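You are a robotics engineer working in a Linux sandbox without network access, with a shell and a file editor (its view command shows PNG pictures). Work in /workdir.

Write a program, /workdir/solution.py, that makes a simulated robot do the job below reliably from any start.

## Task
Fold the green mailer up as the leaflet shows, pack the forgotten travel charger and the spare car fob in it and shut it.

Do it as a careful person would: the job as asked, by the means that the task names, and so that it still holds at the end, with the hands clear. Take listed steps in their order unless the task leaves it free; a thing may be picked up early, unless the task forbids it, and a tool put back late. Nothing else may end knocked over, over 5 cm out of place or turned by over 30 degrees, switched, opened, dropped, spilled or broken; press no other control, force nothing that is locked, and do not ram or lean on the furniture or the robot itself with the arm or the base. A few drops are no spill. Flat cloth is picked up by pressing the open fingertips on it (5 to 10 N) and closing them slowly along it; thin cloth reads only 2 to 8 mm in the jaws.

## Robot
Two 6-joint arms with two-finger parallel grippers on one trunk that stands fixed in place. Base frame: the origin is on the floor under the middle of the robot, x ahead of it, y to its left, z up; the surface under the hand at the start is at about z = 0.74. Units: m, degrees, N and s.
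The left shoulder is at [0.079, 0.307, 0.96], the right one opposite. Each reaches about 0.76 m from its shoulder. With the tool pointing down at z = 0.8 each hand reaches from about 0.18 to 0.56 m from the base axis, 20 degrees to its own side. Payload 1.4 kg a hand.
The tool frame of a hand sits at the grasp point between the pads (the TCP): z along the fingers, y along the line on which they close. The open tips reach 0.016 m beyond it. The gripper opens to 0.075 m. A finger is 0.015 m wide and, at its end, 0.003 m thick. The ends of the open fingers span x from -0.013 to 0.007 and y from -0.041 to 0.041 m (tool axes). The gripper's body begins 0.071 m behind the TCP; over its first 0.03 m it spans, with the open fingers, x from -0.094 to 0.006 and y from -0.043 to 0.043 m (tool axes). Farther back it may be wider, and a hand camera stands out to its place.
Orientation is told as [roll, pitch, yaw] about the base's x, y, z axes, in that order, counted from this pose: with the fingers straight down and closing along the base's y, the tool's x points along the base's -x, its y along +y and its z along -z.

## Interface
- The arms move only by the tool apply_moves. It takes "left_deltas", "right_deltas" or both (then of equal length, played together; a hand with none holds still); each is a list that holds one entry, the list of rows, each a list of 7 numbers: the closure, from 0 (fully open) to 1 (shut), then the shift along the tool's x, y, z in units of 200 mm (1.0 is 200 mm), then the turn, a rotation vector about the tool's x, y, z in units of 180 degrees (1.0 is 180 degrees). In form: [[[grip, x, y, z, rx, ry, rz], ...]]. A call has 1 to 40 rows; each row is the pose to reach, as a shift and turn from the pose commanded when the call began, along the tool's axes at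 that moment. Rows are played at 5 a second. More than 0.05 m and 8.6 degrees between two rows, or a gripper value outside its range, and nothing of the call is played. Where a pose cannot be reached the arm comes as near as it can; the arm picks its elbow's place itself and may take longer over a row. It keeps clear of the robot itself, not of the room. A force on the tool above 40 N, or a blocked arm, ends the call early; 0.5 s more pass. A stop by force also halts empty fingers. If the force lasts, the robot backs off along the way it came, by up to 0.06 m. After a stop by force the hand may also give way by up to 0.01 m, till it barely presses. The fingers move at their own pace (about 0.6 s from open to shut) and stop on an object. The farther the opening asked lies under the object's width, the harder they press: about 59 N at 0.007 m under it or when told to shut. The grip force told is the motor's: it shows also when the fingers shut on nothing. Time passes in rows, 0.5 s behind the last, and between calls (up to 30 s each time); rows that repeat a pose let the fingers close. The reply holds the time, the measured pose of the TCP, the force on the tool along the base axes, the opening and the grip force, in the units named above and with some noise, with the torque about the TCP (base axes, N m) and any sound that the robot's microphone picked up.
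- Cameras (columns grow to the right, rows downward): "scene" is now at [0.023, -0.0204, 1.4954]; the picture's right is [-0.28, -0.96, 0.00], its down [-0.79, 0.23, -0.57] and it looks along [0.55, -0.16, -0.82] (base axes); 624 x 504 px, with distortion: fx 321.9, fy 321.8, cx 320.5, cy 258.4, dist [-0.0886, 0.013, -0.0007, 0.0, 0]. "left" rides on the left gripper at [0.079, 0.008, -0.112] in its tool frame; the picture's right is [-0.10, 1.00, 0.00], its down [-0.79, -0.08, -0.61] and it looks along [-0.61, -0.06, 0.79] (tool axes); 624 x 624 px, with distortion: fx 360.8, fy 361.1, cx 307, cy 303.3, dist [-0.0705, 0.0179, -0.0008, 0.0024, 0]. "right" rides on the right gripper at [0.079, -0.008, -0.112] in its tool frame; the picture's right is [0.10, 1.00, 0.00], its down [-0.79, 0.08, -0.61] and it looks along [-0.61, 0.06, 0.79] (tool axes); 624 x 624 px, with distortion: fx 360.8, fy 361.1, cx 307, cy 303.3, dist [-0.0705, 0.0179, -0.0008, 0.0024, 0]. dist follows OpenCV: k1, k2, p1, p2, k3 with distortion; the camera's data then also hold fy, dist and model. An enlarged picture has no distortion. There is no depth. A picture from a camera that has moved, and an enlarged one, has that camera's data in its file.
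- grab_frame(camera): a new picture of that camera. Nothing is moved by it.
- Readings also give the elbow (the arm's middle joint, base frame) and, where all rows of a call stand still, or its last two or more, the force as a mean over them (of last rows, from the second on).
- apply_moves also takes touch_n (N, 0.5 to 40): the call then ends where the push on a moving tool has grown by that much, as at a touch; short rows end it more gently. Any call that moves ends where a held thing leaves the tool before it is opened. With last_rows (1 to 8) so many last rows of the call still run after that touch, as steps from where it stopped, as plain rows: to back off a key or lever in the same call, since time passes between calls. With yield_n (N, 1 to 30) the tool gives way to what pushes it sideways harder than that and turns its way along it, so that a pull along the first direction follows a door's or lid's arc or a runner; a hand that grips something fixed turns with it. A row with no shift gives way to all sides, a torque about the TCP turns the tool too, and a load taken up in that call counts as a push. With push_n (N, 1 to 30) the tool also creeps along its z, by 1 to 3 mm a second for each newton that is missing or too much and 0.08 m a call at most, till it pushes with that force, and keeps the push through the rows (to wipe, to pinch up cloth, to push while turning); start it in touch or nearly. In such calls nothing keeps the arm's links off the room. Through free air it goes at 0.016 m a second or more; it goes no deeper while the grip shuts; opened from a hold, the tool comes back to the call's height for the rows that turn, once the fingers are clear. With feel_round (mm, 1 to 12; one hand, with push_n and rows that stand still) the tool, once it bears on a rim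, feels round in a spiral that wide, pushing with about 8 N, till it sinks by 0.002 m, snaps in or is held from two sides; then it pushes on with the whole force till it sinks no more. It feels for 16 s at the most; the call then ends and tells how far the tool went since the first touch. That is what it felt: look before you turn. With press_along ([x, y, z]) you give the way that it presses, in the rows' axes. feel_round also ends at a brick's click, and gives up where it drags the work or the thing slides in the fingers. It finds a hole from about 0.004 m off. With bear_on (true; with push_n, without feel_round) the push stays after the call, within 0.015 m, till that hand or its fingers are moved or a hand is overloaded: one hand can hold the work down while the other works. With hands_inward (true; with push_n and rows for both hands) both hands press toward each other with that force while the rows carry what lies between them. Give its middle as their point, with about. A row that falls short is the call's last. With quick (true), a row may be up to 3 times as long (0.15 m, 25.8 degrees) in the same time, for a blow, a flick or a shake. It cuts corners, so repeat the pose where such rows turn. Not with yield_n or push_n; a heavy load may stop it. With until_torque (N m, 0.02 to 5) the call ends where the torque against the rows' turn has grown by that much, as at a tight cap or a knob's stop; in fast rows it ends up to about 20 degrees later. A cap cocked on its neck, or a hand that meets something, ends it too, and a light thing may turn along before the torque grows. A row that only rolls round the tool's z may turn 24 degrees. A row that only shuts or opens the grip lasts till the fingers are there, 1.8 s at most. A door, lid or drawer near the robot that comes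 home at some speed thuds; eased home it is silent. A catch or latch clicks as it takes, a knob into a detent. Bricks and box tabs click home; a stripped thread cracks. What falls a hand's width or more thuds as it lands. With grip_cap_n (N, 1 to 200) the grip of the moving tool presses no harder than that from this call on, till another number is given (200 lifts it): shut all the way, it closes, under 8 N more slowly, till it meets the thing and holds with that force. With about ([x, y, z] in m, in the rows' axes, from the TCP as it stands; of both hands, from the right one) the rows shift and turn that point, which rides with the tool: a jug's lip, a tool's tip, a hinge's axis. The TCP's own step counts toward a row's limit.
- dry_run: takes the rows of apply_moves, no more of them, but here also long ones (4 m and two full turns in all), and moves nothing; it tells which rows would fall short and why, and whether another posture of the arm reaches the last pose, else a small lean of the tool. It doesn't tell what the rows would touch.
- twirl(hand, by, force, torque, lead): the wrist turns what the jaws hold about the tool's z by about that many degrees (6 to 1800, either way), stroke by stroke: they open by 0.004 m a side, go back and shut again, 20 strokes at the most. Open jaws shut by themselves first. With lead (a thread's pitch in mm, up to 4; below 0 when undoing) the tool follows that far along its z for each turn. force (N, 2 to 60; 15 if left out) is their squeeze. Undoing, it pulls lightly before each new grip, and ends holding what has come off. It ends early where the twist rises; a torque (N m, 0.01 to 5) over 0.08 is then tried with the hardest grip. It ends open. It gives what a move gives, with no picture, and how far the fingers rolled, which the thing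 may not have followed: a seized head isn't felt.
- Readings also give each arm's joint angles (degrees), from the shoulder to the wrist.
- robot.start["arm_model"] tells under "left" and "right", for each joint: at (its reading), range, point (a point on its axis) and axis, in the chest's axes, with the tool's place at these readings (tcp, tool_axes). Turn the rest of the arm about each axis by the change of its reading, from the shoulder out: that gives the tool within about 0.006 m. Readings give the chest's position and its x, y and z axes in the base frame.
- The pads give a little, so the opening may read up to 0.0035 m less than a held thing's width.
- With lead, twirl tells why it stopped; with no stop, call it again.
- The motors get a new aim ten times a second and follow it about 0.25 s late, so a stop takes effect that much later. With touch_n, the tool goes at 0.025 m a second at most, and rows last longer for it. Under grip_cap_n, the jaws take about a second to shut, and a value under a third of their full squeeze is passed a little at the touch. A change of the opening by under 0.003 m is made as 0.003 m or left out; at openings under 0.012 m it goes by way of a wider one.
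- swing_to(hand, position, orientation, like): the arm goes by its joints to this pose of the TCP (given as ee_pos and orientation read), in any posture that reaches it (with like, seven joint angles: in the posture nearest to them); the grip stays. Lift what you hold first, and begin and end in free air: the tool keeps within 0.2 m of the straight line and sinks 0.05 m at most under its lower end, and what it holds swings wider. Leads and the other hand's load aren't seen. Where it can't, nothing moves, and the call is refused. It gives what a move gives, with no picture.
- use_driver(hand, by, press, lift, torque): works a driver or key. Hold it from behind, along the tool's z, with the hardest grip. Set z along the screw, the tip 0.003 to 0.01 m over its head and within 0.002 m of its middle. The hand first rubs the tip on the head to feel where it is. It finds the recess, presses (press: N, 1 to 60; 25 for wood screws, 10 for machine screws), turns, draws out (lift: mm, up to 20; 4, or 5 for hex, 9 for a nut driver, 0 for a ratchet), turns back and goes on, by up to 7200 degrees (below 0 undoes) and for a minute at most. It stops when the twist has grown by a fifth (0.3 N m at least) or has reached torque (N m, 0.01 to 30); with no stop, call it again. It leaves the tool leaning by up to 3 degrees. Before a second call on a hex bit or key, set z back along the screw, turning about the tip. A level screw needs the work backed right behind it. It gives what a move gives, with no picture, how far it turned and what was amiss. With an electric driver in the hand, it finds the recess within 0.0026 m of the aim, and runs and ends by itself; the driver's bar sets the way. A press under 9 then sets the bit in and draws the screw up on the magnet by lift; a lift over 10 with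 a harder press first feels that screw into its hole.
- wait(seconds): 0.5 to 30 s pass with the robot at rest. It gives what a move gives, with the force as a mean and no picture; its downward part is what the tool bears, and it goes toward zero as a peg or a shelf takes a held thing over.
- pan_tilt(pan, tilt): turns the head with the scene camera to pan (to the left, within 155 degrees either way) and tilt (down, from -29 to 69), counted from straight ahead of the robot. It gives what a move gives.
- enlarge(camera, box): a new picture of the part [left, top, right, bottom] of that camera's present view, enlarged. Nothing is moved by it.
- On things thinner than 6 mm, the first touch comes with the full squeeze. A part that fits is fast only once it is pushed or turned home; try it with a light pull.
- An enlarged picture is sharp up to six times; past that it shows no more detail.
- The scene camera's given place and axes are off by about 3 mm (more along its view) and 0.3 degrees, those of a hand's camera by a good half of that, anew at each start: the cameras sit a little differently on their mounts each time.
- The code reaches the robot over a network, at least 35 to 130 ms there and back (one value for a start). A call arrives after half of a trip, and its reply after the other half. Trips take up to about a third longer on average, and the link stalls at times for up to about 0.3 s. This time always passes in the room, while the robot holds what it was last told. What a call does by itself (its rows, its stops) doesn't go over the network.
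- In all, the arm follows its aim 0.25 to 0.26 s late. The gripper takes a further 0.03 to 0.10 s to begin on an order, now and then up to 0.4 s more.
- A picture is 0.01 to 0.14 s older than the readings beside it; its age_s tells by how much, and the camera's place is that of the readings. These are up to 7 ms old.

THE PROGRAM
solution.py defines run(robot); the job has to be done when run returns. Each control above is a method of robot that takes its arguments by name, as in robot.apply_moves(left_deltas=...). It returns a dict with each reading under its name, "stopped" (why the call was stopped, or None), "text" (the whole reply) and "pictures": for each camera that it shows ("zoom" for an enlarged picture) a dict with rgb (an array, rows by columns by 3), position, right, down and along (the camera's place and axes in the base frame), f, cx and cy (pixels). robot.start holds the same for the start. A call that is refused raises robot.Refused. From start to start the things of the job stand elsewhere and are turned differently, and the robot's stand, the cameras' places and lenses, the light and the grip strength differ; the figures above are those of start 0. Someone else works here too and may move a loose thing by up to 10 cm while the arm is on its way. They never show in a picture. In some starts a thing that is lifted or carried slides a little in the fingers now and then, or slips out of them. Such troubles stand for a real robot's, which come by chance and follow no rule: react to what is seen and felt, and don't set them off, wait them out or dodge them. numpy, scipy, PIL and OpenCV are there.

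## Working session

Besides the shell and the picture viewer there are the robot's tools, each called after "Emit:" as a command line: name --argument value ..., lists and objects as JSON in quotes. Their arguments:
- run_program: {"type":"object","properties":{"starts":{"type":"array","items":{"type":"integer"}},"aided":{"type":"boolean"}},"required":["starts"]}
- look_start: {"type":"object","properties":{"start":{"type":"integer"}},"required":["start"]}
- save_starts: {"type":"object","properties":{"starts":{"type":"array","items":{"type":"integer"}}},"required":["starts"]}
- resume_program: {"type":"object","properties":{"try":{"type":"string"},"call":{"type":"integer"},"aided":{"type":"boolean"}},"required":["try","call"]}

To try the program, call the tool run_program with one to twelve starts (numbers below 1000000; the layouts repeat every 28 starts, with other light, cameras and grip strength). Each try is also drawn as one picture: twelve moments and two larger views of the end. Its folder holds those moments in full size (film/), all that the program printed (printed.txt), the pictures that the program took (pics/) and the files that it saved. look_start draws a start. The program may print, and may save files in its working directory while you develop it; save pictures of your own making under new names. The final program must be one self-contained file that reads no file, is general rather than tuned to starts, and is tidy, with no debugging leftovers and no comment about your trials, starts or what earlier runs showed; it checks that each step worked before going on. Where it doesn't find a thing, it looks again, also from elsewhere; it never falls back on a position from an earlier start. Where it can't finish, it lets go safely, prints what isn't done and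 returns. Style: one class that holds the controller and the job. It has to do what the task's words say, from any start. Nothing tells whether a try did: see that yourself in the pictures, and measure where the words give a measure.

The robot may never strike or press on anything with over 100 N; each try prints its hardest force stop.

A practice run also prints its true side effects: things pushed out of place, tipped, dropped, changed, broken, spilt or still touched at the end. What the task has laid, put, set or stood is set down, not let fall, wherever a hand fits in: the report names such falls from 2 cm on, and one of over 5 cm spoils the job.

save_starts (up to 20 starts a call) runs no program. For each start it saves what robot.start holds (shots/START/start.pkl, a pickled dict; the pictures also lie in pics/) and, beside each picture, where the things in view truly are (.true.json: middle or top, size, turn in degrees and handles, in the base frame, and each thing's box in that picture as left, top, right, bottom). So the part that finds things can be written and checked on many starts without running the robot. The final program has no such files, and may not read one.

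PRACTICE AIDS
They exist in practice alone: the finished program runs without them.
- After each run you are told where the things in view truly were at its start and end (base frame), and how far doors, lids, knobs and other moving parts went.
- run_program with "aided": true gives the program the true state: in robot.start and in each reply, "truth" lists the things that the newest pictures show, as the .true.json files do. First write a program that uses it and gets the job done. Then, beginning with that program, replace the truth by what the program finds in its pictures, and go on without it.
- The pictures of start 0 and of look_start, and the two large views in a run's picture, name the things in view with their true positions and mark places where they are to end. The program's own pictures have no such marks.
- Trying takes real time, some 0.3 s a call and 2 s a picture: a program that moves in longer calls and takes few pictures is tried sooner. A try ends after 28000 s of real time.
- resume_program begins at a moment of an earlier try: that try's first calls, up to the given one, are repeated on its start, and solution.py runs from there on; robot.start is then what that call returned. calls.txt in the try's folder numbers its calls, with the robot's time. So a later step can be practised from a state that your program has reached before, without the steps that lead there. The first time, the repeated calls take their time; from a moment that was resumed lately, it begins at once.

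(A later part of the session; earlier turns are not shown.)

View /workdir/tmp/a.png

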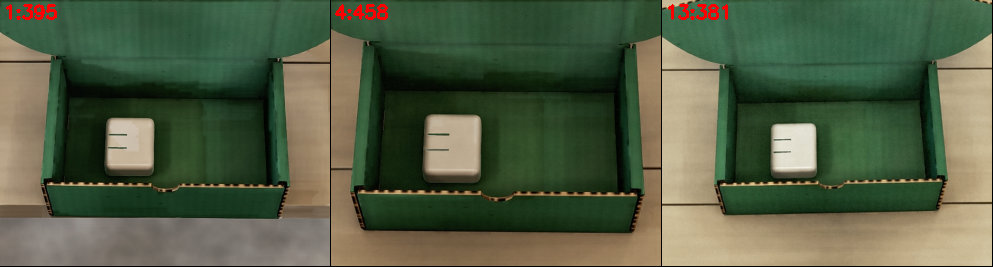

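```bash
cd /workdir; wc -l src/* dev/*.py
```

```text
   164 src/a_head.py
   330 src/b_arms.py
   317 src/c_eyes.py
   200 src/d_track.py
   391 src/e_fold.py
    80 src/f_job.py
    73 dev/blank.py
    15 dev/ed.py
   126 dev/exp.py
   127 dev/fake.py
    30 dev/kin.py
    70 dev/lib.py
     8 dev/m.py
    95 dev/model.py
    10 dev/mont.py
    17 dev/pics.py
   266 dev/prim.py
    31 dev/reach.py
    33 dev/relook.py
    88 dev/wrap.py
    12 dev/x_side.py
  2483 total
```

```bash
cd /workdir; cat src/a_head.py src/b_arms.py
```

```text
"""Fold the green mailer, pack the travel charger and the car fob in it and shut it.

Lengths are in mm, angles in degrees and forces in N. Paths are given in the mailer's frame (u to
its right, v toward the lid, z up from the table). Each is written for the right hand and is
mirrored when the left hand runs it.
"""
import re
from collections import namedtuple

import cv2
import numpy as np
from scipy.ndimage import map_coordinates
from scipy.optimize import least_squares
from scipy.spatial.transform import Rotation

HANDS = ("left", "right")
OTHER = {"left": "right", "right": "left"}
SIDE = {"left": -1, "right": 1}
U, V, UP = np.eye(3)
TABLE = 740.0
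AHEAD = {"x": 0.0, "y": 0.0, "yaw": -90.0}  # the frame of a mailer that faces the robot from its foot

TIP = 16.0  # the fingertips lie this far beyond the TCP
OPEN = 75.0
FULL_GRIP, ITEM_GRIP, LIGHT_GRIP = 200, 25, 8
HEAD_TILT = 60
JOINTS = [0, 1, 3, 4, 5, 6]  # the entries of a joint reading that belong to real joints
STIFFNESS = 1000 * np.array([75, 75, 70, 10.5, 11, 10])  # of these joints, in N mm per radian

CARD = 3.0
HALF_WIDTH, HALF_DEPTH, WALL, RIM, LID, TUCK = 96.2, 57.5, 67.1, 6.9, 111.7, 59.7
ITEMS = {"charger": (50, 42, 20), "fob": (74, 36, 17)}

# A waypoint: `point` of the tool is to be `at` a place and to push there with `force`.
Way = namedtuple("Way", "at axes gap point force", defaults=(0.0, (0, 0, TIP), (0, 0, 0)))
Hold = namedtuple("Hold", "hand part way frame")
Step = namedtuple("Step", "what action ranges test tries", defaults=({}, None, 3))

# Poses (u, v, z and the arguments of `tool`) from which the hands' cameras look at the flat mailer.
FIRST_SIGHTS = ((140, 380, 84, -60), (140, 400, 84, 0), (160, 380, 84, -90, 0, 35), (120, 420, 104, -50, 25),
                (140, 320, 84, -100))
SECOND_SIGHTS = ((200, 390, 70, -90, 0, 55), (170, 400, 120, 0, 30), (110, 380, 110, -90, 25))


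def vec(*values):
    return np.array(values, float)


def unit(vector):
    return vector / np.maximum(np.linalg.norm(vector, axis=-1, keepdims=True), 1e-9)


def wrap(angle):
    return (angle + 180) % 360 - 180


def heading(angle):
    return vec(np.cos(np.radians(angle)), np.sin(np.radians(angle)), 0)


def bearing(vector):
    return np.degrees(np.arctan2(vector[1], vector[0]))


def spin(axis, angle=1.0):
    """The matrix that turns about `axis` by `angle` times the axis' length."""
    return cv2.Rodrigues(np.radians(angle) * np.asarray(axis, float))[0]


def turn_of(matrix):
    return np.degrees(Rotation.from_matrix(matrix).as_rotvec())


def tool(camera, lean=0.0, tilt=0.0, toward=0.0):
    """Fingers down with the camera on bearing `camera`; the hand leans toward the camera by
    `lean` and then toward the bearing `toward` by `tilt`."""
    upright = np.column_stack([heading(camera), heading(camera - 90), -UP])
    return spin(heading(toward + 90), tilt) @ spin(heading(camera + 90), lean) @ upright


def shifted(way, *offset):
    """The waypoint moved by an offset and without its push."""
    return way._replace(at=way.at + vec(*offset), force=(0, 0, 0))


def backed(way, distance):
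    """The waypoint drawn back along the fingers."""
    return shifted(way, *(-distance * way.axes[:, 2]))


def turned(way, matrix, centre):
    return way._replace(at=matrix @ (way.at - vec(*centre)) + centre, axes=matrix @ way.axes)


def mirrored(way):
    world, hand = vec(-1, 1, 1), vec(1, -1, 1)
    return Way(world * way.at, world[:, None] * way.axes * hand, way.gap, hand * way.point,
               world * way.force)


def along_chain(direction, hinge, lengths, angles, distance):
    """The point at a distance along the outer face of panels that are folded up one after the other
    from a hinge of the base, and the inward normal there."""
    point, slope = hinge * direction + CARD / 2 * UP, 0.0
    for length, angle in zip((*lengths, np.inf), angles):
        slope += np.radians(angle)
        point = point + min(distance, length) * (np.cos(slope) * direction + np.sin(slope) * UP)
        distance -= length
        if distance <= 0:
            break
    inward = np.cos(slope) * UP - np.sin(slope) * direction
    return point - CARD / 2 * inward, inward


def on_lid(way, back, lid, tuck=0.0):
    """A waypoint given for an upright back wall, lid and tuck flap, moved along with their creases."""
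    for angle, height in ((tuck, WALL + LID), (lid, WALL), (back - 90, 0)):
        way = turned(way, spin(U, angle), (0, HALF_DEPTH, CARD / 2 + height))
    return way


def cut_pattern():
    """The mailer's panels: name -> (parent, point on the crease, direction away from it, outline)."""
    def both(half):
        return half + [(-u, v) for u, v in half[::-1]]

    panels = {
        "base": (None, None, None, both([(96.2, -57.5), (96.2, 57.5)])),
        "front": ("base", -57.5 * V, -V, both([(93, -123.1), (93, -57.5)])),
        "back": ("base", 57.5 * V, V, both([(93, 57.5), (93, 124.6)])),
        "lid": ("back", 124.6 * V, V, both([(84.8, 124.6), (84.8, 236.3)])),
        "tuck": ("lid", 236.3 * V, V, both([(80, 236.3), (80, 276), (77, 286), (70, 293), (60, 296)])),
    }
    ear = [(93, 60.5), (142.5, 60.5), (145.8, 64), (145.8, 107.5), (121, 121), (93, 122.5)]
    flaps = {
        "front ear": ("front", [(u, -v) for u, v in ear[::-1]]),
        "back ear": ("back", ear),
        "wing": ("lid", [(84.8, 126.5), (95, 127.5), (105, 132), (115, 139.5), (125, 150), (134, 161),
                         (142.3, 173.5), (142.3, 208.5), (84.8, 228.5)]),
        "outer": ("base", [(96.2, -58.5), (163.3, -58.5), (163.3, 58.5), (96.2, 58.5)]),
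        "rim": ("{} outer", [(163.3, -54.7), (170.2, -54.7), (170.2, 54.7), (163.3, 54.7)]),
        "inner": ("{} rim", [(170.2, -54.7), (234.5, -51.5), (234.5, 51.5), (170.2, 54.7)]),
    }
    for hand, sign in SIDE.items():
        for name, (parent, outline) in flaps.items():
            panels[f"{hand} {name}"] = (parent.format(hand), sign * outline[0][0] * U, sign * U,
                                        [(sign * u, v) for u, v in outline[::sign]])
    return {name: (*panel[:3], np.array([(u, v, 0.0) for u, v in panel[3]]))
            for name, panel in panels.items()}


PANELS = cut_pattern()
CREASES = [name for name in PANELS if name != "base"]
CAMERA_SHIFT, CAMERA_TURN = ("dx", "dy", "dz"), ("rx", "ry", "rz")
LABEL = np.array([(-58, 145, 0), (58, 145, 0), (58, 219, 0), (-58, 219, 0)]) - CARD / 2 * UP  # outside the lid

SHOULDER = vec(307, 79, 220)
REST = Way(vec(490, 290, 200), tool(-90))
LID_CORNER = Way(vec(58, HALF_DEPTH, 164), tool(0, 45))
FRONT_WALL = Way(vec(30, -HALF_DEPTH, 43), tool(0, 35))
DOUBLE_WALL = Way(vec(93, 8, 22), tool(-90, 35))
BEHIND_BOX = Way(vec(160, 100, 120), tool(0, 45))


class MailerJob:
    """The two-arm controller, the eyes and the steps of the job."""

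    def __init__(self, robot):
        self.robot = robot
        self.reading = robot.start
        self.arms = {hand: self.arm_model(robot.start, hand) for hand in HANDS}
        self.command = {hand: (*self.read_pose(hand), OPEN) for hand in HANDS}
        self.posture = {hand: self.arms[hand]["at"] for hand in HANDS}
        self.errors = {hand: np.zeros(15) for hand in HANDS}  # joints, stand, camera shift and turn
        self.sightings = {hand: [] for hand in HANDS}
        self.held = None  # the Hold by which one hand keeps the mailer in place for the other
        self.loads = {}  # hand -> the waypoint at which it took the item that it carries
        self.clicks = 0
        self.wood = {}
        self.marks = self.edge_marks()
        grid = np.meshgrid(np.arange(100, 900, 4.0), np.arange(-720, 720, 4.0), indexing="ij")
        self.cells = np.dstack([*grid, np.full_like(grid[0], TABLE)])
        self.overview = self.room = self.front_edge = self.back_limit = None
        self.mailer = self.goal = self.lid_hand = None
        self.rolled = set()  # the sides whose inner wall has been rolled in
        self.fixed = set()  # the creases that are out of sight and no longer move

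    # ------------------------------------------------------------------ arms

    def call(self, name, **arguments):
        try:
            reply = getattr(self.robot, name)(**arguments)
        except self.robot.Refused as refusal:
            raise RuntimeError(f"{name} was refused: {refusal}") from None
        if "left_ee_pos" in reply:
            self.reading = reply
        for line in reply.get("text", "").splitlines():
            if line.startswith("heard"):
                self.clicks += line.count("click")
        return reply

    @staticmethod
    def arm_model(start, hand):
        model = start["arm_model"][hand]
        chest_axes, chest = np.array(start["chest axes"]), vec(*start["chest position"])
        limits = np.array(model["range"], float)[JOINTS]
        limits[2, 1] -= 7  # a fully folded elbow brings the forearm onto the upper arm
        return {
            "at": np.array(model["at"])[JOINTS],
            "limits": limits,
            "points": 1000 * (np.array(model["point"])[JOINTS] @ chest_axes + chest),
            "axes": unit(np.array(model["axis"])[JOINTS] @ chest_axes),
            "tcp": 1000 * (model["tcp"] @ chest_axes + chest),
            "tool": Rotation.from_matrix((model["tool_axes"] @ chest_axes).T).as_matrix(),
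        }

    def forward(self, hand, joints):
        """The TCP, the tool's axes and the Jacobian (per radian) at these joint angles."""
        arm = self.arms[hand]
        turn, shift, points, axes = np.eye(3), np.zeros(3), [], []
        for point, axis, change in zip(arm["points"], arm["axes"], joints - arm["at"]):
            points.append(turn @ point + shift)
            axes.append(turn @ axis)
            step = spin(axis, change)
            shift, turn = shift + turn @ (point - step @ point), turn @ step
        tcp = turn @ arm["tcp"] + shift
        return tcp, turn @ arm["tool"], np.hstack([np.cross(axes, tcp - np.array(points)), axes]).T

    def inverse(self, hand, tcp, axes):
        """Joint angles for a pose, and how many degrees they keep from their limits (below 0: out of reach)."""
        weights = vec(1, 1, 1, 200, 200, 200)
        limits = self.arms[hand]["limits"]
        for joints in (self.posture[hand], vec(0, 30, 85, 40, 90, 0)):
            for _ in range(40):
                reached, reached_axes, jacobian = self.forward(hand, joints)
                miss = weights * np.r_[tcp - reached, np.radians(turn_of(axes @ reached_axes.T))]
                if np.linalg.norm(miss) < 0.02:
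                    break
                jacobian = weights[:, None] * jacobian
                step = np.degrees(np.linalg.solve(jacobian.T @ jacobian + 10 * np.eye(6), jacobian.T @ miss))
                joints = joints + step * min(1, 20 / np.abs(step).max())
            margin = min((joints - limits[:, 0]).min(), (limits[:, 1] - joints).min())
            if np.linalg.norm(miss) < 1 and margin > -10:
                return joints, margin
        return joints, -99

    def read_pose(self, hand):
        axes = Rotation.from_euler("xyz", self.reading[f"{hand}_orientation"], degrees=True).as_matrix()
        return 1000 * vec(*self.reading[f"{hand}_ee_pos"]), axes * (-1, 1, -1)

    def read_joints(self, hand):
        return self.inverse(hand, *self.read_pose(hand))[0]

    def width(self, hand):
        return 1000 * self.reading[f"{hand}_grip_width"]

    def site(self):
        """The mailer's frame, turned by quarter turns so that v points away from the robot."""
        return dict(self.mailer, yaw=(self.mailer["yaw"] + 45) % 90 - 135)

    def placed(self, hand, way, frame=None):
        """A waypoint of a frame (the site's if none is given), told in the frame AHEAD."""
        frame = frame or self.site()
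        turn = spin(UP, SIDE[hand] * wrap(frame["yaw"] + 90))
        return way._replace(at=turn @ way.at + (-SIDE[hand] * frame["y"], frame["x"], 0),
                            axes=turn @ way.axes, force=turn @ way.force)

    def plan(self, hand, way):
        """The joint angles to ask for so that the soft arm truly gets to a waypoint of the frame AHEAD
        and pushes as told there, and their margin to the limits."""
        way, to_base = mirrored(way) if hand == "left" else way, spin(UP, -90)
        axes, force = to_base @ way.axes, to_base @ way.force
        lever, errors = axes @ way.point, self.errors[hand]
        joints, margin = self.inverse(hand, to_base @ way.at + TABLE * UP - lever - errors[6:9], axes)
        torques = self.forward(hand, joints)[2].T @ np.r_[force, np.cross(lever, force)]
        joints = joints - errors[:6] + np.degrees(torques / STIFFNESS)
        limits = self.arms[hand]["limits"]
        return joints, margin if margin == -99 else min((joints - limits[:, 0]).min(),
                                                        (limits[:, 1] - joints).min())

    def joints_for(self, hand, way):
        """The joint angles for a waypoint of the frame AHEAD. At the end of its reach the hand leans a little."""
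        axis = unit(np.cross(SHOULDER - way.at, way.axes[:, 2]))
        for lean in (0, 4, -4, 8, -8, 12, -12, 16):
            joints, margin = self.plan(hand, way._replace(axes=spin(axis, lean) @ way.axes))
            if margin > 1:
                return joints
        raise RuntimeError(f"the {hand} hand cannot reach a place on its path")

    def where(self, hand, point=(0, 0, TIP), frame=None):
        """The waypoint at which the hand truly is."""
        errors, to_ahead = self.errors[hand], spin(UP, 90)
        tcp, axes, _ = self.forward(hand, self.read_joints(hand) + errors[:6])
        point = vec(*point) * (1, SIDE[hand], 1)
        way = Way(to_ahead @ (tcp + errors[6:9] + axes @ point - TABLE * UP), to_ahead @ axes,
                  self.command[hand][2], point)
        way = mirrored(way) if hand == "left" else way
        origin = self.placed(hand, Way(np.zeros(3), np.eye(3)), frame)
        return way._replace(at=(way.at - origin.at) @ origin.axes, axes=origin.axes.T @ way.axes)

    def move(self, paths, speed=180, frame=None, **manner):
        """Runs the hands' paths together, waypoint for waypoint."""
        goals = {}
        for hand, path in paths.items():
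            goals[hand] = []
            for way in path + path[-1:] * (max(map(len, paths.values())) - len(path)):
                joints = self.posture[hand] = self.joints_for(hand, self.placed(hand, way, frame))
                goals[hand].append((*self.forward(hand, joints)[:2], way.gap))
        self.play(goals, speed, **manner)

    def rows_through(self, goals, speed, glide):
        """Cuts the way through commanded poses (TCP, axes, gap) into rows. The jaws go to each pose's gap
        at once, or on the way there with `glide`."""
        rows = {hand: [self.command[hand]] for hand in goals}
        for leg in zip(*goals.values()):
            starts = [rows[hand][-1] for hand in goals]
            turns = [turn_of(start[1].T @ goal[1]) for start, goal in zip(starts, leg)]
            count = int(np.ceil(max(1, *(np.linalg.norm(turn) / min(8, speed / 10) for turn in turns),
                                    *(5 * np.linalg.norm(goal[0] - start[0]) / speed
                                      for start, goal in zip(starts, leg)))))
            for hand, start, goal, turn in zip(goals, starts, leg, turns):
                rows[hand] += [(start[0] + share * (goal[0] - start[0]), start[1] @ spin(turn, share),
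                                start[2] + (share if glide else 1) * (goal[2] - start[2]))
                               for share in np.arange(1, count + 1) / count]
        return {hand: rows[hand][1:] for hand in goals}

    def deltas(self, rows, count):
        """The first rows of each hand in the form that the robot takes."""
        arguments = {}
        for hand in rows:
            origin, axes, _ = self.command[hand]
            arguments[f"{hand}_deltas"] = [[
                np.r_[np.clip(1 - gap / OPEN, 0, 1), (tcp - origin) @ axes / 200,
                      turn_of(axes.T @ turn) / 180].tolist() for tcp, turn, gap in rows[hand][:count]]]
        return arguments

    def play(self, goals, speed, squeeze=FULL_GRIP, glide=False, partly=False):
        """Moves through commanded poses as far as they are in reach; with `partly` that is enough."""
        rows = self.rows_through(goals, speed, glide)
        while any(rows.values()):
            short = re.findall(r"fall short: rows? (\d+)", self.call("dry_run", **self.deltas(rows, 40))["text"])
            count = min(map(int, short), default=41) - 1
            if count:
                reply = self.call("apply_moves", grip_cap_n=squeeze, **self.deltas(rows, count))
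                for hand in goals:
                    last = rows[hand][:count][-1]
                    self.command[hand] = (*self.read_pose(hand), last[2]) if reply["stopped"] else last
                    del rows[hand][:count]
                if reply["stopped"]:
                    raise RuntimeError(f"a move was cut short: {reply['stopped']}")
            if short:
                if partly:
                    return
                raise RuntimeError("a pose on the way is out of reach")

    def wait(self, seconds):
        self.call("wait", seconds=seconds)

    def feel_table(self, hand, way):
        """Takes the height at which a fingertip bears on the table as that waypoint's true height."""
        self.errors[hand][8] -= np.clip(self.where(hand, way.point).at[2] - way.at[2], -6, 6)

    def stand_by(self, *hands, camera=0):
        """Brings hands that are in free air beside the mailer, out of the camera's way."""
        way = Way(vec(270, 375, 175), tool(camera, 30 + camera / 4.5))
        self.move({hand: [way] for hand in hands or HANDS}, 230, AHEAD)

    def rest(self):
        """Brings both hands from free air to the sides, so that the whole table is in view."""
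        self.move(dict.fromkeys(HANDS, [REST]), 230, AHEAD)

    def settle(self, hand):
        """Swings a hand to its rest, which also makes the commanded pose known exactly."""
        joints = self.posture[hand] = self.plan(hand, REST)[0]
        tcp, axes, _ = self.forward(hand, joints)
        orientation = Rotation.from_matrix(axes * (-1, 1, -1)).as_euler("xyz", degrees=True)
        self.call("swing_to", hand=hand, position=(tcp / 1000).tolist(), orientation=orientation.tolist(),
                  like=np.insert(joints, 2, 0).tolist())
        self.command[hand] = (tcp, axes, self.command[hand][2])

    def put_back(self, hand):
        """Sets an item that is still in the hand down where it was taken."""
        source, here = self.loads[hand], self.where(hand, frame=AHEAD)
        if self.width(hand) > 25:
            rise = 100 - here.at[2] if here.at[2] > 40 or here.at[0] < 120 else 0
            try:
                self.move({hand: [shifted(here, 0, 0, rise), shifted(source, 0, 0, 16 + rise)]}, 150, AHEAD, squeeze=ITEM_GRIP)
                self.set_down(hand, source, AHEAD)
            except RuntimeError as trouble:
                print(f"while putting an item back, {trouble}")
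        self.loads.pop(hand, None)

    def retreat(self, hand):
        """Takes the load off a hand, opens it, and draws it back along its fingers, up and aside."""
        def go(*poses):
            try:
                self.play({hand: poses}, 150, squeeze=LIGHT_GRIP, partly=True)
            except RuntimeError as trouble:
                print(f"while drawing back, {trouble}")
            return self.command[hand][0]

        (tcp, axes), gap = self.read_pose(hand), self.command[hand][2]
        go((tcp, axes, gap), (tcp, axes, gap))
        if gap < self.width(hand) - 1:
            gap = min(OPEN, self.width(hand) + 25)
        go(*[(tcp, axes, gap)] * 3)
        if abs(tcp[1]) < 250 or tcp[2] < TABLE + 160:
            x, y, z = go((tcp - 70 * axes[:, 2], axes, gap))
            x, y, z = go((vec(min(x, 430), y, max(z, TABLE + (275 if abs(y) < 190 else 130))), axes, gap))
            go((vec(max(x, 350), -SIDE[hand] * max(280, -SIDE[hand] * y), z), axes, gap))

    def withdraw(self):
        """Lets go and takes both hands, from wherever they are, back to their rest; a holding hand goes last."""
        hands = (OTHER[self.held.hand], self.held.hand) if self.held else HANDS
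        self.held = None
        for hand in hands:
            if hand in self.loads:
                self.put_back(hand)
            self.retreat(hand)
            self.settle(hand)

    # ------------------------------------------------------------------ calibration

    def true_camera(self, hand, errors, joints, mount):
        """Place and axes (as rows) of a hand's camera, given its nominal mount in the tool's frame."""
        tcp, axes, _ = self.forward(hand, joints + errors[:6])
        return (tcp + errors[6:9] + axes @ (mount[0] + errors[9:12]),
                mount[1] @ (axes @ spin(errors[12:])).T)

    def hand_view(self, hand):
        """A picture of a hand's camera with the place that it truly has, as far as that is known."""
        picture = self.call("grab_frame", camera=hand)["pictures"][hand]
        tcp, axes = self.read_pose(hand)
        joints = self.read_joints(hand)
        mount = ((1000 * vec(*picture["position"]) - tcp) @ axes,
                 np.array([picture["right"], picture["down"], picture["along"]]) @ axes)
        place, rows = self.true_camera(hand, self.errors[hand], joints, mount)
        picture = dict(picture, position=place / 1000, right=rows[0], down=rows[1], along=rows[2])
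        return dict(self.take_view(hand, picture), joints=joints, mount=mount)

    def sight_blank(self, hand):
        """Works out from the flat mailer where a hand's camera is, and notes that."""
        view = self.hand_view(hand)
        state = {**self.mailer, **dict.fromkeys(CAMERA_SHIFT + CAMERA_TURN, 0.0)}
        if len(self.sightings[hand]) < 3:
            state = self.scan(view, state, {**dict.fromkeys(CAMERA_TURN, (-10, 10)),
                                            **dict.fromkeys(CAMERA_SHIFT, (-25, 25))})
        spread = {**dict.fromkeys(CAMERA_SHIFT, 20), **dict.fromkeys(CAMERA_TURN, 6)}
        for _ in range(2):
            state, covariance, support = self.refine(view, state, spread)
        if sum(support.values()) > 60:
            seen = self.adjusted(view, state)
            noise = covariance + np.diag(np.repeat([1.2, 0.3], 3) ** 2)
            self.sightings[hand].append((view["joints"], view["mount"], seen["place"], seen["axes"],
                                         np.linalg.inv(np.linalg.cholesky(noise))))

    def fit_errors(self, hand):
        """Fits the arm's errors to all sightings. Returns each sighting's misfit in units of its noise."""
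        spread = np.repeat([2.5, 3.0, 6.0, 1.5, 0.2], 3)

        def misses(scaled):
            parts = []
            for joints, mount, place, axes, weight in self.sightings[hand]:
                model_place, model_axes = self.true_camera(hand, scaled * spread, joints, mount)
                parts.append(weight @ np.r_[place - model_place, turn_of(axes.T @ model_axes)])
            return np.concatenate(parts + [scaled])

        fit = least_squares(misses, self.errors[hand] / spread, loss="soft_l1", f_scale=2)
        self.errors[hand] = fit.x * spread
        return np.sqrt(np.mean(fit.fun[:-15].reshape(-1, 6) ** 2, axis=1))

    def calibrate(self, poses):
        """Shows the flat mailer to both hand cameras from these poses and learns the arms' errors."""
        frame = dict(AHEAD, y=np.clip(self.mailer["y"], -90, 50))
        before, known = self.mailer, ({hand: self.sightings[hand][:] for hand in HANDS}, dict(self.errors))
        for u, v, z, *attitude in poses:
            self.move(dict.fromkeys(HANDS, [Way(vec(u, v, z), tool(*attitude))] * 3), 230, frame)
            for hand in HANDS:
                self.sight_blank(hand)
                if self.sightings[hand]:
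                    self.fit_errors(hand)
        self.stand_by(camera=-90)
        self.look()
        if any(np.greater(self.apart(before), (4, 1.5))):
            self.sightings, self.errors = known
            raise RuntimeError("the mailer has been moved")
        for hand in HANDS:
            if self.sightings[hand]:
                misfit = self.fit_errors(hand)
                self.sightings[hand] = [s for s, m in zip(self.sightings[hand], misfit) if m < 2.5]
            if len(self.sightings[hand]) < 4:
                raise RuntimeError(f"the {hand} hand's camera did not make out the mailer")
            self.fit_errors(hand)
```

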